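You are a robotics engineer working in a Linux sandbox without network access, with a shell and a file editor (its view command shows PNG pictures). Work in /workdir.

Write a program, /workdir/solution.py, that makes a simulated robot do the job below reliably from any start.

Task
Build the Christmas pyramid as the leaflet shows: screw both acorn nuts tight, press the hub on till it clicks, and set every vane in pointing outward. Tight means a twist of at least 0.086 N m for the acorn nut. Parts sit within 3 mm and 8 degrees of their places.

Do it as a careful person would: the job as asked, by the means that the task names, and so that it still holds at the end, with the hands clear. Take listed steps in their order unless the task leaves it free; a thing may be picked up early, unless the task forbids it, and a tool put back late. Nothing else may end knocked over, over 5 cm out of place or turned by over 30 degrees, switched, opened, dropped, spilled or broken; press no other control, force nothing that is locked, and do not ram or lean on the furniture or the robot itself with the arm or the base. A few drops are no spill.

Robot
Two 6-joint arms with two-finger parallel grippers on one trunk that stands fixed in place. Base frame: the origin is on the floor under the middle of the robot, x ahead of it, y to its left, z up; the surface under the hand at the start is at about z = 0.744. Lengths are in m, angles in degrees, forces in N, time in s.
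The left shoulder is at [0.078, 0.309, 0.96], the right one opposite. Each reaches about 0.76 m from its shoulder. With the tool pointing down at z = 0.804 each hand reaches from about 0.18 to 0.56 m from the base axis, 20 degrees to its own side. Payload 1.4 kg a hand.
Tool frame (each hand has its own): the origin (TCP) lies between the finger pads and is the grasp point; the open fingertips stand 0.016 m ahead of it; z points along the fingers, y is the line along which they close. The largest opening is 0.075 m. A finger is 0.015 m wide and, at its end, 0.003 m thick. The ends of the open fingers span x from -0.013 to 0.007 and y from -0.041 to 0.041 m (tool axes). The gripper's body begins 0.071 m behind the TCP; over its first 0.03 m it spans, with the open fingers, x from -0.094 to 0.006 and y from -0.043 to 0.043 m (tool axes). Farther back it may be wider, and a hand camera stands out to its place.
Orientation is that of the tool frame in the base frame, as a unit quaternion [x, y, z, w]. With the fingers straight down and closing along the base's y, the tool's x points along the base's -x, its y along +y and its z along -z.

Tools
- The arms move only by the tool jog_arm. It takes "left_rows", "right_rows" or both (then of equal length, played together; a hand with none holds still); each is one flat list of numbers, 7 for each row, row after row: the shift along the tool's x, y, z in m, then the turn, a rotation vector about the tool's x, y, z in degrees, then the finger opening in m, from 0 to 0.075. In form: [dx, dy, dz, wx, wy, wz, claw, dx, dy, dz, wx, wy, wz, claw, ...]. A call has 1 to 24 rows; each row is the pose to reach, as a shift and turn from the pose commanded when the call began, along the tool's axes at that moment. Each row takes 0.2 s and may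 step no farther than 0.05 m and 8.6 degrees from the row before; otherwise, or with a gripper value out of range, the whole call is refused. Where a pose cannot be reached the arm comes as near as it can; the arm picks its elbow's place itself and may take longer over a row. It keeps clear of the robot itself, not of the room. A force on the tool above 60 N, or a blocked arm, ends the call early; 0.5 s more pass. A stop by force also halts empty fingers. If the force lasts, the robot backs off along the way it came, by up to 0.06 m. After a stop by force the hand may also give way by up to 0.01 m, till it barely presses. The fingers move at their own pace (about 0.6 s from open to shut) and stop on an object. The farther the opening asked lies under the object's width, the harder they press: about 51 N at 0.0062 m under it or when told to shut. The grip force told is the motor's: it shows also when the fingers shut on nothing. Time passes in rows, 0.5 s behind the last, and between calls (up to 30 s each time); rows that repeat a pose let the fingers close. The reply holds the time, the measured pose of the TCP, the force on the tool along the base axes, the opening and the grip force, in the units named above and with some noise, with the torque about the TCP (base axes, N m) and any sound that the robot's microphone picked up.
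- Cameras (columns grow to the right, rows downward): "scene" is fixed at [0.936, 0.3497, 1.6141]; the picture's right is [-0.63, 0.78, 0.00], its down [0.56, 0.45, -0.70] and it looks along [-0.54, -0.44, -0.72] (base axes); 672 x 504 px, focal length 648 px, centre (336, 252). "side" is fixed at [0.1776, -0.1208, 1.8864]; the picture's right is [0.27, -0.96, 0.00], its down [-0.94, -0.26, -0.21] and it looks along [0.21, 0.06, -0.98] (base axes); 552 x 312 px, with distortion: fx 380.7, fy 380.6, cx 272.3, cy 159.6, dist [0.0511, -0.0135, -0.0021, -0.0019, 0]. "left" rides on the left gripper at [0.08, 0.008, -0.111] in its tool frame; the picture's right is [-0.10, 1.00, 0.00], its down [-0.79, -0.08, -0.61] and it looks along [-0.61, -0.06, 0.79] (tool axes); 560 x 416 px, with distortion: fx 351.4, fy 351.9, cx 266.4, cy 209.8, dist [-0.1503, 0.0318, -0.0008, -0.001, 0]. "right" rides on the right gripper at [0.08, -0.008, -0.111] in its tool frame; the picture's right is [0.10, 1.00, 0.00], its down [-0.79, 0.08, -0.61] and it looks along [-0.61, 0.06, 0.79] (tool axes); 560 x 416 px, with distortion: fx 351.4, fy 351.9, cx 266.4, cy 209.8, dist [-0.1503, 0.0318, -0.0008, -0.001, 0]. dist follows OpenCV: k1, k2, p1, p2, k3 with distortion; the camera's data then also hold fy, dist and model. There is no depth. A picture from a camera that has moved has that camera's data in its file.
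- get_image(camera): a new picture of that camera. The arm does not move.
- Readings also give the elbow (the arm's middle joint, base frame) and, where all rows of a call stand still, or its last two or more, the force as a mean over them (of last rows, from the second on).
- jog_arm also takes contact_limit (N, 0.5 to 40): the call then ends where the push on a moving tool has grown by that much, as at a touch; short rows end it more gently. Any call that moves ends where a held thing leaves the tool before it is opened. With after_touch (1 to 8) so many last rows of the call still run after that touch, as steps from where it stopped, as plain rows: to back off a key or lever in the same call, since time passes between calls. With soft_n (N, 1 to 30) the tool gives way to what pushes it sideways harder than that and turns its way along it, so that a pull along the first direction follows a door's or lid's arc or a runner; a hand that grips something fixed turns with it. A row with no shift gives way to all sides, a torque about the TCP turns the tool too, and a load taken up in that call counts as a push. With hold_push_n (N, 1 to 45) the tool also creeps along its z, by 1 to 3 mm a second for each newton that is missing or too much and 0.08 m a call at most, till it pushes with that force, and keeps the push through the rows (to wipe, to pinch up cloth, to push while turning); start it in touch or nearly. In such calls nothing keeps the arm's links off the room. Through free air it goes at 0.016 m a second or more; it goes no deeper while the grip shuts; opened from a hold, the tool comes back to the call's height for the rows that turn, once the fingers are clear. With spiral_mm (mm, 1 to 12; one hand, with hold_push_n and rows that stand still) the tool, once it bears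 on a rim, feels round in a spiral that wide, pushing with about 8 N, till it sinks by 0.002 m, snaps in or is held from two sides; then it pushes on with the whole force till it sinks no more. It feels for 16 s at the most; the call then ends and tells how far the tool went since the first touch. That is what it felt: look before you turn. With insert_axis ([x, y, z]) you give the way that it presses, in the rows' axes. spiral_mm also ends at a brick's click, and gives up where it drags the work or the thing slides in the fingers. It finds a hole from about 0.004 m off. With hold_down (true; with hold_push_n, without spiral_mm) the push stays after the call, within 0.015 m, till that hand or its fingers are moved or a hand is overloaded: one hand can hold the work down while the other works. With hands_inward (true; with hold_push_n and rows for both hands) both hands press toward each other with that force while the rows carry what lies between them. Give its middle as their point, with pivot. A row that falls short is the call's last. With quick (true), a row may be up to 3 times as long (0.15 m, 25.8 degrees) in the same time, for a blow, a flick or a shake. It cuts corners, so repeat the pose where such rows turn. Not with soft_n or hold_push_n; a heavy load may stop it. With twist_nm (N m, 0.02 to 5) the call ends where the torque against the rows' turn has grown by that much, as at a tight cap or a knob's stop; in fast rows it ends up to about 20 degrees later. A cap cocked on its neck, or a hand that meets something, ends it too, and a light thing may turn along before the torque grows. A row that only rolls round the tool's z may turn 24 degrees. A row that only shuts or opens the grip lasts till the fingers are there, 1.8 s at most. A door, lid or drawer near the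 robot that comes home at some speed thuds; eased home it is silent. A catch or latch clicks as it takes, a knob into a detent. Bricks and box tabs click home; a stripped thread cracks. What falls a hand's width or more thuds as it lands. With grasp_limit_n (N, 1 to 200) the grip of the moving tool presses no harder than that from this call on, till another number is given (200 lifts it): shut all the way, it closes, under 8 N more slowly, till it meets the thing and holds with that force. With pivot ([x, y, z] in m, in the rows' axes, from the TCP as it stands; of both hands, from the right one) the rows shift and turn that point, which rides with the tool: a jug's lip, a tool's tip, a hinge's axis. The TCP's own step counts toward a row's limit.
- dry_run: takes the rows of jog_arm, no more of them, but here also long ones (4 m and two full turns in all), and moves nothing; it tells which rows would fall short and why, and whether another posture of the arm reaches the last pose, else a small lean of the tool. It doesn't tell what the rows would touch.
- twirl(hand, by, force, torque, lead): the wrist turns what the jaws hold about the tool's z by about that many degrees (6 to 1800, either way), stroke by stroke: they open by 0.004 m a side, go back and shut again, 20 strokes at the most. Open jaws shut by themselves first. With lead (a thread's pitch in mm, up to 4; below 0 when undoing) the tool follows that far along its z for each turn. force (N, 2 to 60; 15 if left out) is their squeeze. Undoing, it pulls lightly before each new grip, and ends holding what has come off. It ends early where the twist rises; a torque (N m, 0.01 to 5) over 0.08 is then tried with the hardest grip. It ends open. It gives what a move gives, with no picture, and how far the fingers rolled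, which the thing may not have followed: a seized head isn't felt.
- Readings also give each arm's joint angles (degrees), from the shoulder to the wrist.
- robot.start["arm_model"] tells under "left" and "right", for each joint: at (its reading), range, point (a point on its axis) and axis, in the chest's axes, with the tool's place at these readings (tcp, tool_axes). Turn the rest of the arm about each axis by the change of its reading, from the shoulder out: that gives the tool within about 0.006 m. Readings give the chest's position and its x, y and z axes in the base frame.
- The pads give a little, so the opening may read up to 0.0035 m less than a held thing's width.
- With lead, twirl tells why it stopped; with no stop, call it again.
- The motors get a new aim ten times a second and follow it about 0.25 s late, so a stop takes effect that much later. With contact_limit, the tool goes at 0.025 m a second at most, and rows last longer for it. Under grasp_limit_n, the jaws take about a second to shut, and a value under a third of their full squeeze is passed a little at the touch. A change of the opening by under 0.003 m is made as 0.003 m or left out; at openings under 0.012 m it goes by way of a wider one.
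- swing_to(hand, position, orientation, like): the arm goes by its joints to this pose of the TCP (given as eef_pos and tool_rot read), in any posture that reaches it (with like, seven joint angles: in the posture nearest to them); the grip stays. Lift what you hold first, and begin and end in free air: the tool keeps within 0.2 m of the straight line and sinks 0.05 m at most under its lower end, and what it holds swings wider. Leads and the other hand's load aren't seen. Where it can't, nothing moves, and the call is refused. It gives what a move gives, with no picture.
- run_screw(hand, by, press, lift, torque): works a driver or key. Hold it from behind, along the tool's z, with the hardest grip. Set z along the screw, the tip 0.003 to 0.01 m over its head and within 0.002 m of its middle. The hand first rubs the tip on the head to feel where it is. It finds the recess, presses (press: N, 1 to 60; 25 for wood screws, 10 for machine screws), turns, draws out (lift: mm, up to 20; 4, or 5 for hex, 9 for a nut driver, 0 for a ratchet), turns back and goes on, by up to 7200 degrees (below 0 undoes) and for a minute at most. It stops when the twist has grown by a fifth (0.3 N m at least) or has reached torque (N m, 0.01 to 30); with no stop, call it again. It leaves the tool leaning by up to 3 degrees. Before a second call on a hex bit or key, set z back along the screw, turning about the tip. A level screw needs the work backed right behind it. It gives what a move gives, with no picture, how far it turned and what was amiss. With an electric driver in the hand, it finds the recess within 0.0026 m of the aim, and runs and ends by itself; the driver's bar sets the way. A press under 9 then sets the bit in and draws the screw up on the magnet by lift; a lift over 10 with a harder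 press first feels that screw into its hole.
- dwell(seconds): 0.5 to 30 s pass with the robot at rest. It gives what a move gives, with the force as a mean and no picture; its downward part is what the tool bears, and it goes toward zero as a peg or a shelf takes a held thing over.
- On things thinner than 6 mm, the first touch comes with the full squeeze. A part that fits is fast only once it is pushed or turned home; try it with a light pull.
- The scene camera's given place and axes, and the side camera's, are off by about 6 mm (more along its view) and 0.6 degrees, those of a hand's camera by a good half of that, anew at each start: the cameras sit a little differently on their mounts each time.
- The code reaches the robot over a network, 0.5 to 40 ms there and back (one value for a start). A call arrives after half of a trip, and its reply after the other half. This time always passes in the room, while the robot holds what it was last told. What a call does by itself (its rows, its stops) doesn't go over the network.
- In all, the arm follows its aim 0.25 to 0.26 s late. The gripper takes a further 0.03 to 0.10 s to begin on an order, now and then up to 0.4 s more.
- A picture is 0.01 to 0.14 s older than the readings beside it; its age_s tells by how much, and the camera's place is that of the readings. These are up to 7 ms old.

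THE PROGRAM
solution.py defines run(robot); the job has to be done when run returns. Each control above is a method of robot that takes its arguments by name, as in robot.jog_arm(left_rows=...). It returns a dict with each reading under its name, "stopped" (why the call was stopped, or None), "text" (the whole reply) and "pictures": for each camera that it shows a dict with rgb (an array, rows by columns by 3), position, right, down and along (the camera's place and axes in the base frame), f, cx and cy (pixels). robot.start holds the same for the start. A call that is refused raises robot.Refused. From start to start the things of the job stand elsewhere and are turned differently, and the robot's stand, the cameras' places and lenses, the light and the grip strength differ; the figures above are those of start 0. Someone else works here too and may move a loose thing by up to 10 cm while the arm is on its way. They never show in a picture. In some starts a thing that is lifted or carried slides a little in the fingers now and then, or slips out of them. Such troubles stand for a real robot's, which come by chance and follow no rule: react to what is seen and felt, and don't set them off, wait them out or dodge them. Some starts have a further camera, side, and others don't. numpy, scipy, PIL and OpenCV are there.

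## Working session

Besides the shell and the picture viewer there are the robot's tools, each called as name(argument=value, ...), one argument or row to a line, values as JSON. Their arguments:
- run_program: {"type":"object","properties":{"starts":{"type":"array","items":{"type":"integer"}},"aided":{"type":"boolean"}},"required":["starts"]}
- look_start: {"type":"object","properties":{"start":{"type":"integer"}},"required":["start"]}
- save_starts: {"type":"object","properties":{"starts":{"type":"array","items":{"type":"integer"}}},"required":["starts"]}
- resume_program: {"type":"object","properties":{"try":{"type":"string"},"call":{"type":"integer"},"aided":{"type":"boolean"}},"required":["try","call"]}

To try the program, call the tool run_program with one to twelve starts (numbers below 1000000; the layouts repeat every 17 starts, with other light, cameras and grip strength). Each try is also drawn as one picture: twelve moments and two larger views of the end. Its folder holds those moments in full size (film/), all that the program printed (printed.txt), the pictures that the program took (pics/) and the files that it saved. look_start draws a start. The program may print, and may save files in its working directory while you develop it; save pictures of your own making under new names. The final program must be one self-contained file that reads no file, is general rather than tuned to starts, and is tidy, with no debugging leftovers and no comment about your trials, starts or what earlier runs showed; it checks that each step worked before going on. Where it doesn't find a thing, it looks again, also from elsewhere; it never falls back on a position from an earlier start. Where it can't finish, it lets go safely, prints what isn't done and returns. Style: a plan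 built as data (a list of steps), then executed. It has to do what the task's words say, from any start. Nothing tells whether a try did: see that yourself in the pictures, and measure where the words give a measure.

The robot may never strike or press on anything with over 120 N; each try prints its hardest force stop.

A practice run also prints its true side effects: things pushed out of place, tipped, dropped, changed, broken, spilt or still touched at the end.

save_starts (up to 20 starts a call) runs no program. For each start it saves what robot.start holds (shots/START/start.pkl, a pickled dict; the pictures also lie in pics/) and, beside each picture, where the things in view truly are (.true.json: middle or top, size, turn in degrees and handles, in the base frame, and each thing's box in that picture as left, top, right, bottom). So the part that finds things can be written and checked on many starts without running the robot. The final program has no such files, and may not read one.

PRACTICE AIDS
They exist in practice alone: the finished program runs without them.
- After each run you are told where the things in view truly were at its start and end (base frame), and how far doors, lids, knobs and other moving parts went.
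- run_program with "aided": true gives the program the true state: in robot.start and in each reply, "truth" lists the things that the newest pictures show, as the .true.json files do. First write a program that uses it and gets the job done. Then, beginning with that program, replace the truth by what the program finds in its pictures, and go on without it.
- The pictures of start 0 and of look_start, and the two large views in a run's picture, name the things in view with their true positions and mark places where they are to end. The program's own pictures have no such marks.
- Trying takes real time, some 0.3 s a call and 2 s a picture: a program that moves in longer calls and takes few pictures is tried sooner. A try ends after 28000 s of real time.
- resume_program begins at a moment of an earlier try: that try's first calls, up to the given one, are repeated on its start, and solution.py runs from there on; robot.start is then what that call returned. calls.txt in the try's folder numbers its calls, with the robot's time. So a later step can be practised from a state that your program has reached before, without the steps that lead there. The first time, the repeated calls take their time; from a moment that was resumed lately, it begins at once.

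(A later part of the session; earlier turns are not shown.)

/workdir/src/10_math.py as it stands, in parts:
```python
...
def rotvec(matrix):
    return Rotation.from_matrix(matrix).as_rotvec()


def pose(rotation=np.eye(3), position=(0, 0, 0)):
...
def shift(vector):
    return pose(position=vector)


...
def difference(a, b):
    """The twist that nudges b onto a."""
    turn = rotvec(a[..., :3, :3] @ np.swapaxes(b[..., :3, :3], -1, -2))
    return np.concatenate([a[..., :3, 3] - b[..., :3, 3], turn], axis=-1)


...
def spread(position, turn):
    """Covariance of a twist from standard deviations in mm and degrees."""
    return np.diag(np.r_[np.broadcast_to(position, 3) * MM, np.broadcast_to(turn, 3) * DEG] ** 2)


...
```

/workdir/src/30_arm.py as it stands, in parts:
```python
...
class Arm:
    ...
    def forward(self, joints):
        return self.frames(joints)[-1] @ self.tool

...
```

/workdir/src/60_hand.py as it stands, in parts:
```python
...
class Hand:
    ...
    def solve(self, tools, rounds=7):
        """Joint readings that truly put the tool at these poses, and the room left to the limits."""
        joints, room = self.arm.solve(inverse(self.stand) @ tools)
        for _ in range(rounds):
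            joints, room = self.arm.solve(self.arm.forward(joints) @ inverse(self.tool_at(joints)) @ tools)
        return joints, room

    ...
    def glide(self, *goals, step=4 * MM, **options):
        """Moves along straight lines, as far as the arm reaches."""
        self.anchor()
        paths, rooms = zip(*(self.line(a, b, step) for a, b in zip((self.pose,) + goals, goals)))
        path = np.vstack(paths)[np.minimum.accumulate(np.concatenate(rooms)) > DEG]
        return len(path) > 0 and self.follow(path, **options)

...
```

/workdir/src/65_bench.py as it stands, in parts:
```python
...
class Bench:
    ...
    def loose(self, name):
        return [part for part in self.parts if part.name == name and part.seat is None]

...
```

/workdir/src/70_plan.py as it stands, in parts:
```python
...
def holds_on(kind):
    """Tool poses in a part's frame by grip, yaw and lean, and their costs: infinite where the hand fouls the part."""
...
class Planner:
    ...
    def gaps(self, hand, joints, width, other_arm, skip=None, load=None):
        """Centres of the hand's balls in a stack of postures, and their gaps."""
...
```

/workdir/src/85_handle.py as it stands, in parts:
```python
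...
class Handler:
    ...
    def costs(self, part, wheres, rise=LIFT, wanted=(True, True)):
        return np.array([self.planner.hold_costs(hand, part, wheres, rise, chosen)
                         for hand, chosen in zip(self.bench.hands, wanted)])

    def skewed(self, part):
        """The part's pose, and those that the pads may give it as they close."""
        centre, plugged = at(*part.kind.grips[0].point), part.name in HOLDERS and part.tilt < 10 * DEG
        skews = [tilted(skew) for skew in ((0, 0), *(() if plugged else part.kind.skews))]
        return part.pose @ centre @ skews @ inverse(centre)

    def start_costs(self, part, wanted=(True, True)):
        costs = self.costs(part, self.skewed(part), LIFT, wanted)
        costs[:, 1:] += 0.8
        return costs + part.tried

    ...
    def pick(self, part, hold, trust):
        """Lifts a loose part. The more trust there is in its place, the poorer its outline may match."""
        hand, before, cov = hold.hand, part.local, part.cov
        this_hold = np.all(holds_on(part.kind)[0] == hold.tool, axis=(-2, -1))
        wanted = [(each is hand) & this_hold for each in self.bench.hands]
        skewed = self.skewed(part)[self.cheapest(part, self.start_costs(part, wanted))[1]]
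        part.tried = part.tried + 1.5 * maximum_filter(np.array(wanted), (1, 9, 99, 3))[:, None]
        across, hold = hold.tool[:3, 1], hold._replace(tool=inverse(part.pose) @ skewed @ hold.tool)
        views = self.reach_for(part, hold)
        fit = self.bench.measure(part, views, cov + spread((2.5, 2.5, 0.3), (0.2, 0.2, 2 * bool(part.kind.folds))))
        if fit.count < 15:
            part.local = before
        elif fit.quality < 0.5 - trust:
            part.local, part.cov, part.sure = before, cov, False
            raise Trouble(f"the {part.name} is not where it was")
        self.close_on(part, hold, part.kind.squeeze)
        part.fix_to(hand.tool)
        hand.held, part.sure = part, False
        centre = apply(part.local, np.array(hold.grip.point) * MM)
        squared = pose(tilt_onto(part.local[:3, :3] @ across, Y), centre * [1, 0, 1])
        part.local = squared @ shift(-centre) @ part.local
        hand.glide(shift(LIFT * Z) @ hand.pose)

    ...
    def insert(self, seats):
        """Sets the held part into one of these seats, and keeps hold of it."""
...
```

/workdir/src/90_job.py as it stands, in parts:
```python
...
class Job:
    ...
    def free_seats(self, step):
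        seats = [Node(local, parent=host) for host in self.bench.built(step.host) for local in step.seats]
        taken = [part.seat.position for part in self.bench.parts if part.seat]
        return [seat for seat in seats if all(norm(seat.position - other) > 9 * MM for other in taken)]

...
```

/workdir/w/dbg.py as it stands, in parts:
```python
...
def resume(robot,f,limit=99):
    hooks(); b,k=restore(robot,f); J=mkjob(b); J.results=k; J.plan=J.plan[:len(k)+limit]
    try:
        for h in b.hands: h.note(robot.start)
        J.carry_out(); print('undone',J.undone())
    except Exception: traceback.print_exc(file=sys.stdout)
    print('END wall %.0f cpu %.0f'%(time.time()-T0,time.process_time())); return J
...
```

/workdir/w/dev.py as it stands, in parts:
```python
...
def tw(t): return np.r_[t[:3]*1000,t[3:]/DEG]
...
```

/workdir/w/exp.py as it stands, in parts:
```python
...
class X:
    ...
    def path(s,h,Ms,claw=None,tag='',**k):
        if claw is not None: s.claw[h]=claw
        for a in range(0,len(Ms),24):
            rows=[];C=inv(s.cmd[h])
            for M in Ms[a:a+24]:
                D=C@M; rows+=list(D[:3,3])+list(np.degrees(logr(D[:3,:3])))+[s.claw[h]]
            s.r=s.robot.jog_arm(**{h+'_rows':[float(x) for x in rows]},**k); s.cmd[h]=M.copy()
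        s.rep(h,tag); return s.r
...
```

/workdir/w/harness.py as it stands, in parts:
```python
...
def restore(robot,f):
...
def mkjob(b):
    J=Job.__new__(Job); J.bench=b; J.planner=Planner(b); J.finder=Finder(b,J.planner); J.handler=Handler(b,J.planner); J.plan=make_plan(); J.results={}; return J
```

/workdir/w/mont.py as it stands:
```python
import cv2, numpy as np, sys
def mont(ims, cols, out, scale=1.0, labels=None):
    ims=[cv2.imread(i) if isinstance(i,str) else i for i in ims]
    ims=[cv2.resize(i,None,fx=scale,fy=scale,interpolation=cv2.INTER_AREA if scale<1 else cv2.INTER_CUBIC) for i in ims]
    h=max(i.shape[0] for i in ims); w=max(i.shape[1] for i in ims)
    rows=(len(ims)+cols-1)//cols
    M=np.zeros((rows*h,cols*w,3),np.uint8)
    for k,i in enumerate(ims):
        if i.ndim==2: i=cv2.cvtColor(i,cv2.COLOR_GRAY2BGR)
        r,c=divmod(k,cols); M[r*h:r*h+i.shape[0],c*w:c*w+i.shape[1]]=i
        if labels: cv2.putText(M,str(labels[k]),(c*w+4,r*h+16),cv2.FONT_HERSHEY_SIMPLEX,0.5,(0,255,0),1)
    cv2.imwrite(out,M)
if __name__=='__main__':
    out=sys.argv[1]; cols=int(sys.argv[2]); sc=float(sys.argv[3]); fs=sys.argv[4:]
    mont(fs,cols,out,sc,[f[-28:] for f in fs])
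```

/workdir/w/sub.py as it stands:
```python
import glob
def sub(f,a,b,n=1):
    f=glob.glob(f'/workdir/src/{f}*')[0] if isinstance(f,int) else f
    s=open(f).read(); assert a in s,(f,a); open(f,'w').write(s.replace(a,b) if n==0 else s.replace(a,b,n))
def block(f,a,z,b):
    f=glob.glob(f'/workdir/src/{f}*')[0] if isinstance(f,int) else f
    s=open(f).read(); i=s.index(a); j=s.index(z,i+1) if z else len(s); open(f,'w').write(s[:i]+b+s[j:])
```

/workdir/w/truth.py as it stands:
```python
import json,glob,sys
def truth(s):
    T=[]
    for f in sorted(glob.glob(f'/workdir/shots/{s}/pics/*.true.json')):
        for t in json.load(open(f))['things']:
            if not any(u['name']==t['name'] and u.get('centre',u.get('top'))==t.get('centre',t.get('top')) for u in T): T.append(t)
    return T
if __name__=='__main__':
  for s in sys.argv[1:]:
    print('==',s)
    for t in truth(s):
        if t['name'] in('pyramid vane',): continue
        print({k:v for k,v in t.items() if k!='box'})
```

```bash
cd /workdir/w && export OMP_NUM_THREADS=1 OPENBLAS_NUM_THREADS=1 && cat ../src/55_kinds.py && cat > t175.py <<'E'
from harness import *
b,k=restore(None,'061_start175/ck_300.pkl'); J=mkjob(b); H=J.handler; P=J.planner
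p=b.loose('tea light')[0]; print(p.position,b.trunk.local[:3,3],b.hands[0].arm.limits/DEG)
local,c=holds_on(p.kind); T=(p.pose@local[0])
for h in b.hands:
  print(h.side,'err',tw(difference(h.pose,h.arm.forward(h.joints))))
  R=[]
  for i,y in enumerate(p.kind.yaws):
    q,room=h.solve(T[i])
    for j,l in enumerate(LEANS):
      if room[j]>0 and c[0,i,j]<np.inf and T[i,j][2,2]<.1:
        g=P.gaps(h,q[j:j+1],p.kind.grips[0].opening*MM,h.partner.parked_nodes,p)[1][0]
        R.append((round(g.min()/MM,1),y,l,round(room[j]/DEG,1),int(g.argmin()),len(g),np.round(q[j]/DEG),np.round(T[i,j][:3,2],2)))
  for r in sorted(R,key=lambda r:-r[0])[:14]: print(*r)
print(len(PALM_BALLS),len(FINGER_BALLS))
E
python t175.py
```

```text
# A grip: where the pads lie on the part, how wide the part is there, how wide the jaws open for it and the way back
# to be clear of the part (mm), what it costs beside the part's other grips, and its roll about the part's x axis.
Grip = namedtuple("Grip", "point width opening back cost roll", defaults=(0,))
# The patch that a part is spotted by: its paint if it has a striking one, its middle and its radius (mm).
Patch = namedtuple("Patch", "paint point radius")


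@dataclass(eq=False)
class Kind:
    shape: Shape
    count: int
    patch: Patch
    grips: list
    depth: float                           # how far it goes into or over its seat (mm)
    weight: float                          # N
    rests: list                            # tilts about x and y in which it can lie besides standing
    stops: int = 1                         # how many of these it may be put down in
    settle: tuple = ()                     # a tilt from which it falls the right way when let go
    slant: float = 0.42                    # the sine of the steepest line along which jaws can close on it
    nests: tuple = ()                      # if it is as round as a ball: tilts in which it lies steady on a hole
    grain: float = 0                       # the share of an outline that its ribs or its grain bear out by chance
    squeeze: float = 30                    # N
    dent: float = np.inf                   # if it is frail: by how many mm the jaws may close in on it
    push: float = 4                        # N, to seat it
    folds: int = 0                         # how many turns about its axis look alike (0: all)
    two_sided: bool = False                # whether it is the same upside down
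    turns: int = 0                         # in how many turns it fits its seat (0: all)
    yaws: tuple = tuple(range(0, 360, 15))  # the turns about its axis in which it can be gripped
    skews: tuple = ()                      # tilts about x and y that the closing pads may give it
    twist: float = 0                       # degrees that it is turned on its seat before it is let go
    play: tuple = (0.3, 0.3)               # mm and degrees that it can move once it is built in
    askew: float = 6.5                     # degrees that it may seem to be off, and yet be in its seat


UPSIDE_DOWN = (0, 180)
KINDS = {
    "carousel": Kind(carousel_shape(), 1, Patch(None, (0, 0, 9), 44),
                     [Grip((0, 0, 44), 13, 36, 50, 0), Grip((0, 0, 135), 4.8, 30, 45, 1)],
                     depth=PIN_TOP - WASHER_TOP, weight=0.5, rests=[(0, 106)], settle=(0, 20), folds=2,
                     play=((0.6, 0.6, 0.3), (0.6, 0.6, 7))),
    "hub": Kind(hub_shape(), 1, Patch(None, (0, 0, 12), 26),
                [Grip((0, 0, 10), 54, 72, 30, 0), Grip((0, 0, 4), 54, 72, 30, 3)],
                depth=HUB_BORE, weight=0.2, rests=[(0, 90), UPSIDE_DOWN], settle=(0, 25), push=8, folds=6,
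                grain=0.15, play=((1.5, 1.5, 0.8), (0.7, 0.7, 7))),
    "tea light": Kind(light_shape(), 4, Patch(None, (0, 0, 13), 18),
                      [Grip((0, 0, 14.5), 37.8, 56, 30, 0), Grip((0, 0, 16), 37.8, 48, 30, 0.5)],
                      depth=CUP_DEPTH, weight=0.14, rests=[(0, 90)], settle=(0, 25), squeeze=7, dent=2.6, push=3,
                      askew=4.5),
    "spruce": Kind(spruce_shape(), 1, Patch("green", (0, 0, 21), 12),
                   [Grip((0, 0, 21), 23.5, 42, 48, 0), Grip((0, 0, 21), 23.5, 32, 48, 1)],
                   depth=RECESS_DEPTH, weight=0.06, rests=[(0, 101)], settle=(0, 16), squeeze=25, push=3),
    "nut": Kind(nut_shape(), 2, Patch("red", (0, 0, 8.5), 11),
                [Grip((0, 0, 11), 23.4, opening, 32, cost) for opening, cost in ((38, 0), (31, 1), (27, 2))],
                depth=2.6, weight=0.05, rests=[(0, 139), UPSIDE_DOWN], settle=(0, 40), nests=(101, 115), grain=0.15,
                squeeze=20, push=2.5, twist=90, play=((1.5, 1.5, 0.5), 0.2), askew=40),
    "angel": Kind(angel_shape(), 1, Patch(None, (0, 0, 21), 12),
                  [Grip((0, 0, 17), 24.5, 42, 52, 0), Grip((0, 0, 17), 24.5, 33, 52, 1)],
                  depth=RECESS_DEPTH, weight=0.06, rests=[(0, 99)], settle=(0, 17), squeeze=25, push=3),
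    "pillar": Kind(pillar_shape(), 2, Patch(None, (0, 0, 62), 50),
                   [Grip((0, 0, 112), 20.5, 42, 50, 0)] + [Grip((0, 0, z), 17, 30, 40, 100 / z) for z in (92, 66, 44)],
                   depth=TENON, weight=0.25, rests=[(0, 90)], folds=4, turns=4, play=(0.5, (0.8, 0.8, 0))),
    "beam": Kind(beam_shape(), 1, Patch(None, (0, 0, 8), 60),
                 [Grip((0, y, 8), 24.5, 42, 60, abs(y) / 25) for y in (0, -22, 22, -44, 44)],
                 depth=WASHER_TOP + SPINDLE_TOP - BEAM_SEAT, weight=0.25, rests=[(0, 90)], folds=2, turns=1,
                 two_sided=True, yaws=(90, 270), skews=((0, -9), (0, 9)), play=((2, 2, 0.3), (0.2, 0.2, 1))),
    "vane": Kind(vane_shape(), 6, Patch(None, (70, 0, 20), 22),
                 [Grip((x, 0, z), 6.9, 22, 35, cost) for x, z, cost in ((9, 21, 0), (16, 21, 0.3), (4, 23, 1))]
                 + [Grip((14, 0, 15), 6.9, 22, 35, 3), Grip((15, -1.5, 18.2), 12.4, 19, 30, 0, 90)],
                 depth=PEG, weight=0.04, rests=[(-85, -13.5), (-36.6, 10.4), (140, 0), (164, 0)], stops=2,
                 settle=(-112, 0), slant=0.95, skews=((25, 0),), push=3, askew=5.5,
                 folds=1, turns=1, yaws=(0, 180), play=(0.3, 2)),
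}
ROTOR = ("carousel", "hub")
HOLDERS = {"vane": RACK_PEGS, "pillar": STAND_HOLES}


class Part(Node):
    """A piece of the kit. Once it is built in, it has a seat and rides on the piece that holds it."""

    def __init__(self, name, where, parent=None):
        self.kind = KINDS[name]
        super().__init__(where, spread((1, 1, 0.3), 0.3), parent, self.kind.shape, name)
        self.seat, self.sure, self.fast = None, parent is not None, False
        self.tried = 0  # added to the costs of holds like those that were tried on it
        low, high = self.shape.corners.min(axis=0), self.shape.corners.max(axis=0)
        axes = [np.linspace(a, b, 2 * int((b - a) / (14 * MM)) + 3) for a, b in zip(low, high)]
        dots = np.stack(np.meshgrid(*axes), axis=-1).reshape(-1, 3)
        self.dots = dots[self.shape.distance(dots, 4 * MM) < 2.5 * MM]

    @property
    def tilt(self):
        return angle_between(self.axis, Z)

    @property
    def patch(self):
        return apply(self.pose, np.array(self.kind.patch.point) * MM)

    def home(self, seat):
        """The nearest pose in which the part fits a seat."""
        yaw, turns = heading((inverse(seat.pose) @ self.pose)[:3, 0]), self.kind.turns
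        return seat.pose @ spin(yaw - wrapped(yaw, 2 * np.pi / turns) if turns else yaw)

    def sits_in(self, seat, proud=2.3):
        """Whether the part is at a seat, and stands out of it by less than so many millimetres."""
        miss = difference(self.pose, self.home(seat))
        return norm(miss[:2]) < 6 * MM and -8 < miss[2] / MM < proud and norm(miss[3:]) < self.kind.askew * DEG

    def is_over(self, seat):
        """Whether the part is in the way of another one of its kind that is to go into this seat."""
        return self.shape.distance(apply(inverse(self.home(seat)) @ self.pose, self.dots), 10 * MM).min() < 4 * MM

    def build_in(self, seat):
        self.local, self.parent = inverse(seat.parent.pose) @ self.home(seat), seat.parent
        self.seat, self.sure, self.cov = seat, True, spread(*self.kind.play)

    def come_loose(self):
        self.fix_to(None)
        self.seat, self.sure = None, False
[0.18 0.21 0.74] [ 0.02  0.   -0.01] [[-148.    173.  ]
 [ -88.    118.  ]
 [  21.75  175.  ]
 [ -88.     88.  ]
 [   2.    178.  ]
 [-118.    118.  ]]
left err [ 7.49 -8.44  5.54  0.24 -2.36  2.09]
1.5 150 -28 45.0 128 178 [ 21.  37. 130.  43.  81.  13.] [-0.47  0.04 -0.88]
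0.9 165 -28 41.8 68 178 [ 15.  35. 133.  40.  77.  20.] [-0.46 -0.09 -0.88]
0.3 150 -21 38.6 134 178 [ 22.  30. 136.  36.  82.  15.] [-0.36  0.03 -0.93]
-3.0 165 -21 35.7 68 178 [ 16.  28. 139.  33.  79.  23.] [-0.35 -0.07 -0.93]
-3.9 150 -14 32.3 134 178 [ 24.  23. 143.  29.  84.  17.] [-0.24  0.02 -0.97]
-5.5 135 -28 43.5 134 178 [ 28.  37. 128.  44.  85.   5.] [-0.44  0.16 -0.88]
-6.3 180 -28 37.4 68 178 [  8.  33. 138.  36.  73.  28.] [-0.42 -0.2  -0.88]
-7.1 165 -14 29.8 68 178 [ 19.  22. 145.  27.  82.  26.] [-0.24 -0.04 -0.97]
-7.8 135 -35 36.6 75 178 [ 27.  44. 121.  51.  84.   4.] [-0.54  0.19 -0.82]
-7.8 150 -35 38.5 75 178 [ 20.  43. 124.  49.  80.  11.] [-0.57  0.04 -0.82]
-7.8 165 -35 41.8 75 178 [ 13.  42. 127.  46.  75.  18.] [-0.56 -0.11 -0.82]
-7.8 180 -35 43.1 75 178 [  6.  40. 132.  42.  71.  25.] [-0.52 -0.25 -0.82]
-7.9 135 -21 40.4 134 178 [ 28.  31. 135.  37.  85.   6.] [-0.34  0.12 -0.93]
-8.1 150 -7 26.0 134 178 [ 26.  17. 149.  23.  86.  19.] [-0.12  0.01 -0.99]
right err [8.79 0.06 6.9  0.57 2.58 1.76]
-5.6 135 -28 15.8 134 178 [65. 78. 38. 64. 60. 85.] [-0.44  0.16 -0.88]
-7.8 135 -35 11.1 75 178 [63. 82. 33. 67. 54. 83.] [-0.54  0.19 -0.82]
-7.9 135 -21 18.3 134 178 [67. 75. 40. 63. 67. 88.] [-0.34  0.12 -0.93]
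-9.7 120 -35 16.5 140 178 [ 63.  65.  67.  38.  54. 102.] [-0.47  0.32 -0.82]
-12.8 120 -42 17.4 83 178 [ 62.  67.  68.  35.  47. 101.] [-0.55  0.38 -0.74]
-12.8 135 -42 1.8 83 178 [62. 88. 24. 72. 47. 80.] [-0.63  0.22 -0.74]
-13.5 120 -28 15.2 140 178 [ 65.  64.  66.  41.  61. 103.] [-0.39  0.27 -0.88]
-17.7 120 -21 13.8 140 178 [ 67.  63.  63.  45.  68. 104.] [-0.3   0.2  -0.93]
-19.5 120 -46 17.9 3 178 [ 61.  68.  68.  33.  43. 100.] [-0.59  0.41 -0.69]
-19.9 315 50 14.6 77 178 [ 66.  77.  36.  67.  38. -94.] [-0.72  0.26 -0.64]
-20.2 315 54 11.0 23 178 [ 65.  80.  33.  70.  34. -97.] [-0.76  0.27 -0.59]
-22.9 135 -14 19.5 23 178 [69. 73. 41. 62. 74. 90.] [-0.23  0.08 -0.97]
-24.2 315 46 17.0 77 178 [ 68.  75.  39.  65.  42. -92.] [-0.68  0.24 -0.69]
-24.8 120 -50 18.2 0 178 [ 60.  70.  68.  32.  39. 100.] [-0.63  0.43 -0.64]
24 66
```

```bash
cd /workdir/w && export OMP_NUM_THREADS=1 OPENBLAS_NUM_THREADS=1 && grep -n "trunk" ../src/*.py && cat > t175b.py <<'E'
from harness import *
for d in sorted(glob.glob('/workdir/runs/06[1]_start*')+glob.glob('/workdir/runs/058_start*')):
    fs=sorted(glob.glob(d+'/ck_*.pkl'),key=lambda f:int(f.split('_')[-1][:-4])); out=[]
    for f in (fs[0],fs[6]):
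        b,k=restore(None,f.split('runs/')[1]); out+=[np.round(b.trunk.local[:3,3]/MM,1),np.round(rotvec(b.trunk.local[:3,:3])/DEG,1)]
    print(d[-8:],*out,'base',np.round(b.base.position/MM),'feet',*[np.round(h.state[h.FOOT][:3]/MM) for h in b.hands])
E
python t175b.py
```

```text
../src/65_bench.py:19:        self.trunk = Node(at(12, 0, 4), shape=TRUNK_SHAPE, name="trunk")
../src/65_bench.py:25:        return [self.tray, self.base, self.leaflet, self.trunk] + self.parts
../src/80_find.py:62:        views = [View(picture, Node(camera_pose(picture), spread(7, 0.5)), bench.robot_nodes() + [bench.trunk])
../src/80_find.py:294:        bench, guess = self.bench, self.bench.trunk.local
../src/80_find.py:298:        bench.trunk.local = np.eye(4)
../src/80_find.py:299:        fit = bench.measure(bench.trunk, views, spread((10, 0, 5), (0, 0, 0.7)), tries=300)
../src/80_find.py:301:        bench.trunk.local = margin @ bench.trunk.local if fit.quality > 0.45 and fit.count > 30 else guess
start147 [ 4.6  0.  -2.7] [ 0.   0.  -0.2] [ 4.6  0.  -2.7] [ 0.   0.  -0.2] base [388. -12. 754.] feet [-11.   1.  -7.] [-2.  4. -7.]
start148 [14.7  0.   8. ] [0.  0.  0.1] [14.7  0.   8. ] [0.  0.  0.1] base [380.   9. 758.] feet [17.  1.  2.] [-2.  2.  4.]
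start149 [ 5.2  0.  -1. ] [ 0.   0.  -0.1] [ 5.2  0.  -1. ] [ 0.   0.  -0.1] base [452. -95. 747.] feet [-7.  3. -8.] [26.  1. -8.]
start150 [10.   0.   6.8] [ 0.   0.  -0.2] [10.   0.   6.8] [ 0.   0.  -0.2] base [374. -59. 754.] feet [15.  3. -1.] [27.  6. -1.]
start151 [8.3 0.  2.7] [ 0.   0.  -0.2] [8.3 0.  2.7] [ 0.   0.  -0.2] base [481.  -4. 744.] feet [-15.   5.   0.] [-5. -1. -2.]
start152 [8.1 0.  5.9] [0. 0. 0.] [8.1 0.  5.9] [0. 0. 0.] base [406.  -2. 750.] feet [-4.  2.  2.] [-4.  1.  3.]
start153 [7.6 0.  4. ] [ 0.   0.  -0.1] [7.6 0.  4. ] [ 0.   0.  -0.1] base [ 437. -168.  756.] feet [ 4.  1. -1.] [15. -2. -5.]
start154 [7.7 0.  5.3] [ 0.   0.  -0.1] [7.7 0.  5.3] [ 0.   0.  -0.1] base [444. -86. 749.] feet [ 1.  2. -1.] [-4.  2.  0.]
start155 [10.   0.   7.8] [0. 0. 0.] [10.   0.   7.8] [0. 0. 0.] base [464.  50. 754.] feet [9. 3. 1.] [-15.  -1.   4.]
start156 [ 7.4  0.  10.7] [ 0.   0.  -0.1] [ 7.4  0.  10.7] [ 0.   0.  -0.1] base [420. -52. 751.] feet [ 8. -2.  6.] [ 1. -1.  6.]
start157 [10.9  0.   6.3] [ 0.   0.  -0.3] [10.9  0.   6.3] [ 0.   0.  -0.3] base [ 508. -115.  756.] feet [-1.  4.  2.] [-1.  1.  3.]
start158 [11.3  0.   6.9] [ 0.   0.  -0.1] [11.3  0.   6.9] [ 0.   0.  -0.1] base [388. -20. 749.] feet [-2. -6.  1.] [17. -5. -0.]
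start161 [8.5 0.  4.1] [ 0.   0.  -0.4] [8.5 0.  4.1] [ 0.   0.  -0.4] base [538. -89. 749.] feet [-6.  9. -1.] [ 4. 11. -1.]
start162 [7.5 0.  6.8] [ 0.   0.  -0.1] [7.5 0.  6.8] [ 0.   0.  -0.1] base [ 549. -191.  759.] feet [15. -4.  1.] [23. -1. -1.]
start163 [9.6 0.  6.8] [ 0.   0.  -0.4] [9.6 0.  6.8] [ 0.   0.  -0.4] base [482.  23. 750.] feet [13.  6.  0.] [-11.   3.   5.]
start165 [8.2 0.  3.8] [ 0.   0.  -0.3] [8.2 0.  3.8] [ 0.   0.  -0.3] base [376.   8. 753.] feet [14.  1. -3.] [-8.  3.  1.]
start166 [3.2 0.  5.7] [ 0.   0.  -0.1] [3.2 0.  5.7] [ 0.   0.  -0.1] base [ 455. -104.  755.] feet [-10.  -5.  -0.] [24. -8. -2.]
start167 [-2.1  0.  -1.8] [ 0.   0.  -0.1] [-2.1  0.  -1.8] [ 0.   0.  -0.1] base [363. -62. 745.] feet [  3.  -1. -10.] [ 16.   3. -10.]
start169 [9.7 0.  7.2] [ 0.   0.  -0.1] [9.7 0.  7.2] [ 0.   0.  -0.1] base [406.  -6. 752.] feet [-2. -1.  4.] [-4. -1.  5.]
start171 [6. 0. 8.] [0. 0. 0.] [6. 0. 8.] [0. 0. 0.] base [444. -83. 752.] feet [0. 3. 2.] [-3.  3.  4.]
start172 [3.7 0.  7.8] [ 0.   0.  -0.2] [3.7 0.  7.8] [ 0.   0.  -0.2] base [453.  46. 754.] feet [ 3. -2.  3.] [-22.  -7.   3.]
start174 [4.6 0.  4.4] [ 0.   0.  -0.1] [4.6 0.  4.4] [ 0.   0.  -0.1] base [ 503. -114.  755.] feet [-8.  3.  2.] [-6. -1.  1.]
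start175 [24.   0.  -5.7] [0.  0.  0.4] [24.   0.  -5.7] [0.  0.  0.4] base [389. -18. 752.] feet [-1. -7.  6.] [21. -6.  4.]
start176 [ 6.7  0.  -0.3] [ 0.   0.  -0.4] [ 6.7  0.  -0.3] [ 0.   0.  -0.4] base [530. -23. 751.] feet [ 8.  0. -6.] [-7. -1. -5.]
```

```bash
cd /workdir && sed -n 255,330p src/80_find.py; sed -n 1,40p src/65_bench.py; grep -n "def measure" -A22 src/65_bench.py; grep -h "trunk" runs/0{58,61}_start*/log.txt; grep -n -B6 trunk runs/061_start175/log.txt
```

```text
        return [view for x, y, *how in stops
                for view in self.view_of(apply(self.bench.kit.pose, [x * MM, y * MM, 0]), *how, hands)]

    def inspect(self, part):
        """Looks at a loose part from two sides, and strikes it off if it is not there. Gives the views."""
        bench, known, drops = self.bench, part, np.arange(0, 0.4, 2 * MM)
        bench.parts.remove(part)
        dots = apply(part.pose, part.dots) - drops[:, None, None] * Z
        drop = drops[np.argmax(self.planner.gaps_to(bench.things + [bench.table], dots, 0.0).min(axis=1) < 5 * MM)]
        part = Part(part.name, shift(-drop * Z) @ part.pose)
        bench.parts.append(part)
        views = [view for how in ((45, -40), (62, 40))
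                 for view in self.view_of(part.patch, 0.21 + 1.2 * part.shape.radius, *how)]
        bench.parts.remove(part)
        merit, found = self.examine(part.name, part.patch, views, [part.pose])
        if views and merit < self.CERTAIN + 0.05:
            self.rummage(part, views)
            better, tumbled = self.examine(part.name, part.patch, views, [part.pose])
            if better > max(merit, self.LIKELY) + 0.06:
                merit, found = better, tumbled
        if merit > self.LIKELY:
            unmoved = norm(found.middle - known.middle) < 6 * MM and angle_between(found.axis, known.axis) < 15 * DEG
            found.sure, found.tried = True, known.tried * unmoved
            bench.parts.append(found)
        return views

    def search(self, views, near=None):
        """Looks for all missing parts: in these views, then over more and more of the table, from near a point on."""
        sweeps = SWEEPS
        if near is not None:
            near = apply(inverse(self.bench.kit.pose), near)[:2] / MM
            sweeps = sorted(SWEEPS, key=lambda stops: norm(np.array(stops)[:, :2] - near).min())
        for stops in [[]] + sweeps:
            if any(self.bench.missing(name) for name in KINDS):
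                views = views[-2:] + self.sweep(stops)
                self.spot(views)

    def find_shelf(self):
        """The robot's shelf may all but overhang the kit, so it pays to know its edge, and keep just off it."""
        bench, guess = self.bench, self.bench.trunk.local
        edge = np.array([0.19, bench.kit.position[1], 0.79])
        views = [view for hand, swing in zip(bench.hands, (10, 40))
                 for view in self.view_of(edge, 0.26, 55, swing, [hand])]
        bench.trunk.local = np.eye(4)
        fit = bench.measure(bench.trunk, views, spread((10, 0, 5), (0, 0, 0.7)), tries=300)
        margin = at(np.interp(fit.quality, (0.45, 0.7), (10, 4)), 0, 4)
        bench.trunk.local = margin @ bench.trunk.local if fit.quality > 0.45 and fit.count > 30 else guess

    def survey(self):
        """Finds the kit, lets each hand learn where it is from it, and finds the loose parts."""
        left, right = self.bench.hands
        self.find_kit()
        self.sweep(FIRST_LOOKS["right"], [right])
        self.spot(self.sweep(FIRST_LOOKS["left"] + SWEEPS[0], [left]))
        self.find_shelf()
        self.search([])


# ---------------------------------------------------------------------------
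# The bench: what stands where, kept up to date from the hands' cameras.
# ---------------------------------------------------------------------------

class Bench:
    def __init__(self, robot):
        self.robot = robot
        self.hands = [Hand(robot, side) for side in HANDS]
        self.hands[0].partner, self.hands[1].partner = self.hands[::-1]
        self.kit = Node(np.eye(4))
        self.tray = Node(np.eye(4), parent=self.kit, shape=tray_shape(), name="tray")
        self.base = Node(np.eye(4), parent=self.kit, shape=base_shape(), name="base")
        leaflet = Convex([(x, y, z) for y in (-230, 230) for x, z in ((215, -12), (330, 290), (400, -12))])
        self.leaflet = Node(np.eye(4), parent=self.kit, shape=Shape([leaflet]), name="leaflet")
        table = box((-235, 600), (-900, 700), (-100, -BOARD_THICKNESS))
        self.table = Node(np.eye(4), parent=self.kit, shape=Shape([table]), name="table")
        self.trunk = Node(at(12, 0, 4), shape=TRUNK_SHAPE, name="trunk")
        packed = [("beam", [BEAM_REST]), *HOLDERS.items()]
        self.parts = [Part(name, at(*place), self.kit) for name, places in packed for place in places]

    @property
    def things(self):
        return [self.tray, self.base, self.leaflet, self.trunk] + self.parts

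    def loose(self, name):
        return [part for part in self.parts if part.name == name and part.seat is None]

    def built(self, name):
        return [self.base] if name == "base" else [part for part in self.parts if part.name == name and part.seat]

    def missing(self, name):
        return KINDS[name].count - sum(part.name == name for part in self.parts)

    def floor(self, points):
        """The height of the table, the board or the base under points."""
        x, y, _ = np.moveaxis(apply(inverse(self.kit.pose), points), -1, 0) / MM
        on_board = (x > BOARD_X[0]) & (x < BOARD_X[1]) & (y > BOARD_Y[0]) & (y < BOARD_Y[1])
        on_base = norm((points - self.base.position)[..., :2]) < BASE_RADIUS * MM
123:    def measure(self, part, views, cov, tries=40):
124-        """Fits a part that may have moved by cov (in its parent's axes)."""
125-        part.cov = cov
126-        return Fit(views, [part], [part], self.things).search(tries, 6).refine()
127-
128-    def still_there(self, part, views, least):
129-        """Whether the views leave a part where it is thought to be, as they do if they show little of it."""
130-        before, cov = part.local, part.cov
131-        fit = self.measure(part, views, spread(2, 2), tries=16)
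132-        hidden = fit.count < max(20, 0.2 * sum(outline.whole for outline in fit.outlines))
133-        there = hidden or (fit.quality > least and (part.seat is None or part.sits_in(part.seat)))
134-        part.local, part.cov = before, cov
135-        return there
136-
137-    def follow(self, part, views):
138-        """Fits a built part anew, with what stands in it, and with the hand that took the last view.
139-
140-        The carousel and the hub may have spun, and up by the hub a hand sees little else to tell its place by.
141-        """
142-        if part not in self.parts or not views:
143-            return
144-        hand, found = views[-1].hand, []
145-        riders = [other for other in self.parts if other.parent is part and other.seat and other.name not in ROTOR]
  find_shelf trunk q 0.69 70 [ 0.5  0.  -6.7  0.   0.  -0.2] 0.94/20 0.57/50
  find_shelf trunk q 0.65 80 [9.5 0.  4.  0.  0.  0.1] 0.87/27 0.49/53
  find_shelf trunk q 0.71 68 [ 1.2  0.  -5.   0.   0.  -0.1] 0.76/26 0.67/42
  find_shelf trunk q 0.78 72 [ 6.   0.   2.8  0.   0.  -0.2] 0.79/25 0.77/47
  find_shelf trunk q 0.73 72 [ 4.3  0.  -1.3  0.   0.  -0.2] 0.87/23 0.67/49
  find_shelf trunk q 0.67 68 [3.5 0.  1.9 0.  0.  0. ] 0.82/21 0.60/47
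  find_shelf trunk q 0.72 69 [ 3.6  0.  -0.   0.   0.  -0.1] 0.73/26 0.70/43
  find_shelf trunk q 0.62 76 [ 1.8  0.   1.3  0.   0.  -0.1] 0.73/27 0.55/49
  find_shelf trunk q 0.76 83 [6.  0.  3.8 0.  0.  0. ] 0.83/36 0.69/47
  find_shelf trunk q 0.66 70 [ 2.5  0.   6.7  0.   0.  -0.1] 0.82/24 0.52/46
  find_shelf trunk q 0.75 71 [ 6.9  0.   2.3  0.   0.  -0.3] 0.86/27 0.68/44
  find_shelf trunk q 0.69 70 [ 7.1  0.   2.9  0.   0.  -0.1] 0.83/23 0.59/47
  find_shelf trunk q 0.67 69 [ 3.8  0.   0.1  0.   0.  -0.4] 0.86/27 0.55/42
  find_shelf trunk q 0.76 65 [ 3.5  0.   2.8  0.   0.  -0.1] 0.89/29 0.65/36
  find_shelf trunk q 0.69 74 [ 5.4  0.   2.8  0.   0.  -0.4] 0.93/25 0.56/49
  find_shelf trunk q 0.73 78 [ 4.2  0.  -0.2  0.   0.  -0.3] 0.92/26 0.61/52
  find_shelf trunk q 0.69 68 [-1.   0.   1.7  0.   0.  -0.1] 0.79/29 0.59/39
  find_shelf trunk q 0.72 62 [-6.1  0.  -5.8  0.   0.  -0.1] 0.80/23 0.67/39
  find_shelf trunk q 0.74 71 [ 5.7  0.   3.2  0.   0.  -0.1] 0.89/25 0.65/46
  find_shelf trunk q 0.75 68 [2. 0. 4. 0. 0. 0.] 0.92/23 0.63/45
  find_shelf trunk q 0.76 75 [-0.3  0.   3.8  0.   0.  -0.2] 0.83/29 0.70/46
  find_shelf trunk q 0.81 68 [ 0.6  0.   0.4  0.   0.  -0.1] 0.88/28 0.76/40
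  find_shelf trunk q 0.65 80 [18.7  0.  -9.7  0.   0.   0.4] 0.89/30 0.50/50
  find_shelf trunk q 0.64 74 [ 1.1  0.  -4.3  0.   0.  -0.4] 0.88/23 0.53/51
14-  examine 0.71 spruce [ 30. 342.   1.] tilt 0
15-  examine 0.86 nut [-31. 375.   1.] tilt 0
16-  examine 0.85 nut [-60. 280.   1.] tilt 0
17-  examine 0.83 angel [ 42. 416. -11.] tilt 0
18-  look 22 l q 0.87 [ 2.2  0.5 -0.3  0.3 -0.1  0. ] base [ 0.6 -0.2 -0.1] 
19-  look 27 r q 0.77 [ 0.4 -2.2 -1.8 -0.2 -0.   0.1] base [-0.3  0.5 -0. ] 
20:  find_shelf trunk q 0.65 80 [18.7  0.  -9.7  0.   0.   0.4] 0.89/30 0.50/50
```

```bash
cd /workdir/w && export OMP_NUM_THREADS=1 OPENBLAS_NUM_THREADS=1 && cat > t175.py <<'E'
from harness import *
b,k=restore(None,'061_start175/ck_300.pkl'); J=mkjob(b); H=J.handler; P=J.planner
p=b.loose('tea light')[0]; print(p.position/MM); L0=p.local.copy()
seats=J.free_seats(J.plan[6]) or J.free_seats(J.plan[5]); print(len(seats))
for tr in ((24,0,-5.7),(16,0,2),(11,0,6)):
  b.trunk.local=at(*tr)
  for dx in (0,-8,-16):
    p.local=at(dx,0,0)@L0; out=[]
    for lee in (0,3):
      P.leeway=lee*MM
      out+=['|']+['%.1f'%H.costs(p,[p.pose],r*MM).min() for r in (28,14,0)]
    print(tr,dx,*out)
E
python t175.py
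```

```text
[181.28 210.54 741.06]
1
(24, 0, -5.7) 0 | inf inf 2.9 | inf 5.4 2.9
(24, 0, -5.7) -8 | inf inf inf | inf inf inf
(24, 0, -5.7) -16 | inf inf inf | inf inf inf
(16, 0, 2) 0 | 2.1 1.4 1.4 | 2.1 1.4 1.4
(16, 0, 2) -8 | inf 2.0 1.5 | inf 2.0 1.5
(16, 0, 2) -16 | inf inf inf | inf inf 6.4
(11, 0, 6) 0 | 1.3 1.2 1.3 | 1.3 1.2 1.3
(11, 0, 6) -8 | inf 1.2 1.2 | 2.0 1.2 1.2
(11, 0, 6) -16 | inf inf 1.4 | inf 2.5 1.4
```

```bash
cd /workdir && grep -n "^class Fit" -A135 src/40_vision.py; ls runs/061_start175/pics | head -24; grep -nE "^(PEG|TENON)|PEG,|TENON," src/50_parts.py | head -4
```

```text
231:class Fit:
232-    """Moves free nodes, as far as their covariances allow, till the things' outlines lie on edges."""
233-
234-    EDGE_SIGMA, SLACK, CHANCE = 1.3, 0.5, 0.35
235-
236-    def __init__(self, views, things, free, blockers):
237-        self.views, self.things, self.free, self.blockers = views, things, free, blockers
238-        self.priors = [node.local for node in free]
239-        self.roots = np.zeros((6 * len(free),) * 2)
240-        for k, node in enumerate(free):
241-            values, vectors = np.linalg.eigh(node.cov)
242-            self.roots[6 * k:6 * k + 6, 6 * k:6 * k + 6] = vectors * np.sqrt(np.maximum(values, 0))
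243-        self.state = np.zeros(6 * len(free))
244-        self.information = np.eye(len(self.state))
245-        self.count, self.quality, self.outlines = 0, 0.0, []
246-
247-    def place(self, state):
248-        self.state = state
249-        for node, prior, twist in zip(self.free, self.priors, (self.roots @ state).reshape(-1, 6)):
250-            node.local = nudged(prior, twist)
251-
252-    def undo(self):
253-        self.place(0 * self.state)
254-
255-    def trace(self):
256-        outlines = (Outline(view, thing, self.blockers) for view in self.views for thing in self.things)
257-        self.outlines = [outline for outline in outlines if len(outline.points) > 2]
258-        return bool(self.outlines)
259-
260-    def search(self, tries=60, width=6.0):
261-        """Coarse stage: pulls many starts onto the nearest edges and keeps the best."""
262-        if not self.trace():
263-            return self
264-        rng = np.random.default_rng(0)
265-        states = self.state + rng.normal(size=(tries, len(self.state))) * np.linspace(0, 1.7, tries)[:, None] ** 0.5
266-        stride = 1 + sum(len(outline.points) for outline in self.outlines) // 400
267-        groups = []
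268-        for outline in self.outlines:
269-            pixels, normals, motion = (a[::stride] for a in outline.projected(self.free))
270-            groups.append((outline.view, pixels, normals, motion @ self.roots, outline.view.bins(heading(normals))))
271-        slopes = np.vstack([np.einsum("ni,nik->nk", group[2], group[3]) for group in groups])
272-        for sigma in np.r_[np.geomspace(width, 1.2, 8), 1.2]:
273-            gaps, weights = [], []
274-            for view, pixels, normals, motion, bins in groups:
275-                moved = pixels + np.moveaxis(motion @ (states - self.state).T, 2, 0)
276-                cell = np.clip(np.round(moved).astype(int), 0, view.size - 1)
277-                edge = view.nearest[bins, cell[..., 1], cell[..., 0]]
278-                offset = view.edge_pixel[edge] - moved
279-                gaps.append(np.sum(offset * normals, axis=2))
280-                miss = (0.7 * gaps[-1] ** 2 + 0.3 * np.sum(offset ** 2, axis=2)) / sigma ** 2
281-                weights.append(view.edge_weight[edge] / (1 + miss / 3) ** 2)
282-            gaps, weights = np.hstack(gaps), np.hstack(weights)
283-            scores = weights.sum(axis=1) * stride - 0.6 * np.sum(states ** 2, axis=1)
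284-            weights = weights * stride / (sigma * self.EDGE_SIGMA) ** 2
285-            matrices = (slopes.T * weights[:, None]) @ slopes + np.eye(len(self.state))
286-            states = states + np.linalg.solve(matrices, ((weights * gaps) @ slopes - states)[..., None])[..., 0]
287-        self.place(states[np.argmax(scores)])
288-        return self
289-
290-    def refine(self, widths=(1.5, 0.9)):
291-        """Fine stage: weighted least squares on edges found across the outlines.
292-
293-        Blur, glare and play put each outline a little off, so each may also shift and swell by itself.
294-        """
295-        self.count, self.quality = 0, 0.0
296-        for width in widths:
297-            if not self.trace():
298-                return self
299-            slopes, slacks, crossings = [], [], []
300-            for outline in self.outlines:
301-                pixels, normals, motion = outline.projected(self.free)
302-                spokes = pixels - pixels.mean(axis=0)
303-                slopes.append(np.einsum("ni,nik->nk", normals, motion) @ self.roots)
304-                slacks.append(self.SLACK * np.c_[normals, np.sum(normals * spokes, axis=1) / norm(spokes).mean()])
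305-                crossings.append(outline.view.crossings(pixels, normals))
306-            slopes, (offsets, strengths) = np.c_[np.vstack(slopes), block_diag(*slacks)], np.hstack(crossings)
307-            state = start = np.r_[self.state, np.zeros(3 * len(slacks))]
308-            for sigma in np.geomspace(width, 0.7, 6):
309-                gaps = offsets - (slopes @ (state - start))[:, None]
310-                likely = strengths * np.exp(-0.5 * (gaps / sigma) ** 2)
311-                shares = likely / (likely.sum(axis=1, keepdims=True) + 0.25) / self.EDGE_SIGMA ** 2
312-                self.information = (slopes.T * shares.sum(axis=1)) @ slopes + np.eye(len(state))
313-                state = state + np.linalg.solve(self.information, np.sum(shares * gaps, axis=1) @ slopes - state)
314-            self.place(state[:len(self.state)])
315-            self.count = len(gaps)
316-            self.quality = float(np.mean(np.max(strengths * np.exp(-0.5 * gaps ** 2), axis=1)))
317-        return self
318-
319-    @property
320-    def evidence(self):
321-        """How many more edge points are borne out than chance would give."""
322-        return (self.quality - self.CHANCE) * self.count
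323-
324-    def covariance(self, node):
325-        roots = self.roots[6 * self.free.index(node):][:6]
326-        return roots @ np.linalg.inv(self.information)[:len(self.state), :len(self.state)] @ roots.T
327-
328-    def support(self, host):
329-        """Mean support and number of the visible edge points of a thing and of what rides on it."""
330-        values = np.concatenate([o.support() for o in self.outlines if o.thing.rides_on(host)] + [np.zeros(0)])
331-        return values.sum() / max(len(values), 1), len(values)
332-
333-
334-def camera_pose(picture):
335-    axes = np.array([picture["right"], picture["down"], picture["along"]], float).T
336-    return pose(Rotation.from_matrix(axes).as_matrix(), picture["position"])
000_left.json
000_left.png
000_right.json
000_right.png
000_scene.json
000_scene.png
000_side.json
000_side.png
006_right.json
006_right.png
009_right.json
009_right.png
015_left.json
015_left.png
017_left.json
017_left.png
020_left.json
020_left.png
022_left.json
022_left.png
025_left.json
025_left.png
029_left.json
029_left.png
14:PILLAR_SPAN, TENON, SHOULDER, STUD_TOP = 74, 12, 124, 142
91:    return Shape([box((-3, 3), (-3, 3), (0, PEG)), box((-3.7, 47.8), (-3.45, 3.45), (PEG, 24.4)),
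```

```bash
cd /workdir/w && cat > e135.py <<'E'
from sub import *
sub(80,"spread((10, 0, 5), (0, 0, 0.7))","spread((4.5, 0, 3.5), (0, 0, 0.5))")
sub(85,'''    def start_costs(self, part, wanted=(True, True)):
        costs = self.costs(part, self.skewed(part), LIFT, wanted)''','''    def lift(self, part):
        """How far a part is lifted as it is taken. Where room is short, as under the robot's shelf, less has to do."""
        return max(LIFT - 7 * self.planner.leeway, (part.kind.depth + 8) * MM * (part.name in HOLDERS))

    def start_costs(self, part, wanted=(True, True)):
        costs = self.costs(part, self.skewed(part), self.lift(part), wanted)''')
sub(85,'''        part.local = squared @ shift(-centre) @ part.local
        hand.glide(shift(LIFT * Z) @ hand.pose)''','''        part.local = squared @ shift(-centre) @ part.local
        hand.glide(shift(self.lift(part) * Z) @ hand.pose)''')
E
python e135.py; cd ..; cat > solution.py <<'E'
import sys; sys.path.insert(0,'/workdir/w')
import dbg
def run(robot): dbg.resume(robot,'061_start175/ck_300.pkl',1)
E
awk '/^== screw/{n++} n==1' runs/061_start163/log.txt | grep -E "follow nut|twist|==|!!" | sed -E 's/ +/ /g' | cut -c1-110 | head -70
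```

```text
== screw tight nut attempt 0 call 365 t 794 wall 951 cpu 82
 follow nut [ 0.8 -0.5 0.2 0. 0. 0. ] [ 0.6 0.1 139.8]
 follow nut [-0.4 -0. 0.3 0. 0. 0. ] [ 0.3 0. 139.8]
 follow nut [-0.2 -0.3 0.3 -0. -0. -0. ] [ 0.1 -0.2 138.8]
 follow nut [-0.1 -0.1 0.2 -0. -0. 0. ] [ 0. -0.4 137.7]
 follow nut [-0.4 -0.3 0.1 -0. -0. 0. ] [ -0.4 -0.7 136.6]
 follow nut [ 0.2 -0.1 0.1 -0. -0. 0. ] [ -0.2 -0.7 135.4]
 !! 453 jog_arm ['stopped in row 19 (left hand): the torque grew by the amount asked; the commanded pose is no
 follow nut [ 0. 0.1 0.1 -0. -0. 0. ] [ -0.2 -0.6 135.2]
 twist 460 j6 80.0 w 21.7 g 35.1 F [ 0.7 -1.5 5.3] T [0.05 0.04 0.06]
 twist 461 j6 78.1 w 21.7 g 34.9 F [ 2.6 -1.8 4.6] T [0.11 0. 0.14]
 twist 462 j6 75.9 w 21.7 g 34.9 F [0.3 0.4 5.4] T [ 0.02 -0.01 0.12]
 twist 463 j6 73.9 w 21.7 g 34.9 F [ 1.2 -1.4 6.5] T [0.13 0.02 0.09]
 twist 464 j6 72.0 w 21.7 g 35.4 F [ 1.6 -2. 8. ] T [0.1 0.01 0.11]
 twist 465 j6 69.7 w 21.7 g 34.6 F [-1. 0.1 6.7] T [ 0.03 -0.06 0.12]
 twist 466 j6 67.6 w 21.7 g 34.6 F [ 0.3 -0.4 10. ] T [ 0.06 -0.02 0.15]
 twist 467 j6 65.3 w 21.7 g 33.9 F [ 1.3 -0.5 8.3] T [ 0.08 -0.01 0.09]
 twist 468 j6 63.0 w 21.7 g 33.6 F [ 1.3 -2. 10.3] T [0.07 0. 0.14]
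 twist 469 j6 61.1 w 21.6 g 33.0 F [ 1. 0. 11.] T [ 0.07 -0.03 0.15]
 twist 470 j6 58.9 w 21.6 g 33.3 F [ 0.7 -0.8 10.7] T [ 0.04 -0.01 0.06]
 twist 471 j6 56.9 w 21.6 g 33.0 F [ 1.4 -1.6 11.4] T [ 0.03 -0.06 0.12]
 twist 472 j6 55.1 w 21.6 g 33.2 F [ 0. 0. 11.6] T [ 0.07 -0.04 0.1 ]
 twist 473 j6 53.2 w 21.6 g 33.7 F [ 0.1 -2. 14.4] T [ 0.07 -0.03 0.13]
 twist 474 j6 50.9 w 21.6 g 33.2 F [ 2.4 -1.8 13.3] T [ 0.07 -0.01 0.15]
 twist 475 j6 48.9 w 21.6 g 33.3 F [ 0.8 -1.1 14. ] T [ 0.06 -0.08 0.16]
 twist 476 j6 46.9 w 21.7 g 33.1 F [ 1.5 -1. 13.5] T [ 0.05 -0.07 0.2 ]
 twist 477 j6 47.2 w 21.7 g 33.9 F [ 1.3 -1.1 1.7] T [0.09 0.05 0.06]
 follow nut [-0. 0.1 0.1 0. -0. 0. ] [ -0.3 -0.6 135.2]
 twist 483 j6 79.7 w 21.7 g 34.7 F [ 2.1 -1.4 6.1] T [0.08 0.04 0.08]
 twist 484 j6 78.1 w 21.7 g 35.1 F [ 1.6 -0.7 4.7] T [0.03 0.05 0.12]
 twist 485 j6 76.0 w 21.7 g 34.8 F [0. 0.2 2.7] T [0.13 0. 0.2 ]
 twist 486 j6 73.8 w 21.7 g 35.1 F [0.1 0.9 6.1] T [0.06 0.01 0.18]
 twist 487 j6 74.1 w 21.7 g 34.9 F [ 0.7 -0.1 2. ] T [0.03 0.05 0.14]
 follow nut [-0.1 -0.1 0.1 0. 0. 0. ] [ -0.4 -0.7 135.2]
 twist 493 j6 79.9 w 21.6 g 34.4 F [ 0.6 -0.5 5.2] T [0.05 0.02 0.08]
 twist 494 j6 78.0 w 21.6 g 34.7 F [1.3 0.5 4.3] T [0.04 0.05 0.16]
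 twist 495 j6 76.4 w 21.6 g 34.8 F [-0.8 0.1 3.5] T [ 0.07 -0.02 0.2 ]
 twist 496 j6 74.2 w 21.6 g 34.7 F [-0.3 0.2 5. ] T [0.03 0. 0.18]
 twist 497 j6 74.6 w 21.6 g 34.6 F [-1.3 -0.3 1.4] T [0.01 0.01 0.12]
 follow nut [-0. 0.1 0.1 0. -0. -0. ] [ -0.4 -0.7 135.3]
 twist 503 j6 79.7 w 21.6 g 34.3 F [ 1.7 -0.7 5.9] T [-0.03 0.05 0.1 ]
 twist 504 j6 78.0 w 21.6 g 33.7 F [ 2.3 -0.8 4.8] T [0.04 0.07 0.18]
 twist 505 j6 75.9 w 21.6 g 34.6 F [ 1.3 -0.8 5.6] T [0.07 0.06 0.2 ]
 twist 506 j6 74.3 w 21.6 g 34.2 F [ 0.5 -0.8 6. ] T [0.05 0.03 0.19]
 twist 507 j6 74.9 w 21.6 g 34.1 F [-1.6 1.9 -1.4] T [-0.01 -0.02 0.06]
== set in nut attempt 0 call 511 t 1084 wall 1490 cpu 87
```

resume_program(
  try="061_start175",
  call=300,
)

```text
start 175: the program ran to its end; ended at 867 s after 71 calls; force stops 0; side effects: none; picture: runs/062_start175/film.png
truly, at the start (base frame, m): carousel with spindle middle [0.452, 0.184, 0.825], turned -60.0 degrees; turned angel middle [0.424, 0.4, 0.759], turned 21.0 degrees; turned spruce middle [0.412, 0.326, 0.771], turned 71.0 degrees; turned pillar middle [0.472, 0.285, 0.82], turned -90.0 degrees; turned pillar middle [0.471, 0.345, 0.82], turned -90.0 degrees; cross beam middle [0.224, -0.016, 0.76], turned -90.0 degrees; pyramid vane middle [0.435, -0.196, 0.772], turned 0.0 degrees; pyramid vane middle [0.435, -0.276, 0.772], turned 0.0 degrees; pyramid vane middle [0.435, -0.356, 0.772], turned 0.0 degrees; pyramid vane middle [0.285, -0.196, 0.772], turned 0.0 degrees; pyramid vane middle [0.285, -0.276, 0.772], turned 0.0 degrees; pyramid vane middle [0.285, -0.356, 0.772], turned 0.0 degrees; wax tea light middle [0.247, 0.134, 0.755], turned -90.0 degrees; wax tea light middle [0.176, 0.215, 0.743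], turned 167.0 degrees; wax tea light middle [0.247, 0.274, 0.755], turned -90.0 degrees; wax tea light middle [0.264, 0.347, 0.755], turned -18.0 degrees
truly, at the end (base frame, m): carousel with spindle middle [0.383, -0.016, 0.846], turned -93.0 degrees; turned angel middle [0.352, -0.014, 0.795], turned 165.0 degrees; turned spruce middle [0.415, -0.018, 0.795], turned 25.0 degrees; turned pillar middle [0.472, 0.284, 0.82], turned -90.0 degrees; turned pillar middle [0.471, 0.344, 0.82], turned -90.0 degrees; cross beam middle [0.224, -0.016, 0.76], turned -90.0 degrees; pyramid vane middle [0.435, -0.196, 0.772], turned 0.0 degrees; pyramid vane middle [0.435, -0.276, 0.772], turned 0.0 degrees; pyramid vane middle [0.435, -0.356, 0.772], turned 0.0 degrees; pyramid vane middle [0.285, -0.196, 0.772], turned 0.0 degrees; pyramid vane middle [0.285, -0.276, 0.772], turned 0.0 degrees; pyramid vane middle [0.285, -0.356, 0.772], turned 0.0 degrees; wax tea light middle [0.449, -0.067, 0.767], turned -85.0 degrees; wax tea light middle [0.317, 0.035, 0.767], turned -133.0 degrees; wax tea light middle [0.448, 0.036, 0.767], turned -25.0 degrees; wax tea light middle [0.318, -0.068, 0.767], turned -131.0 degrees
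```

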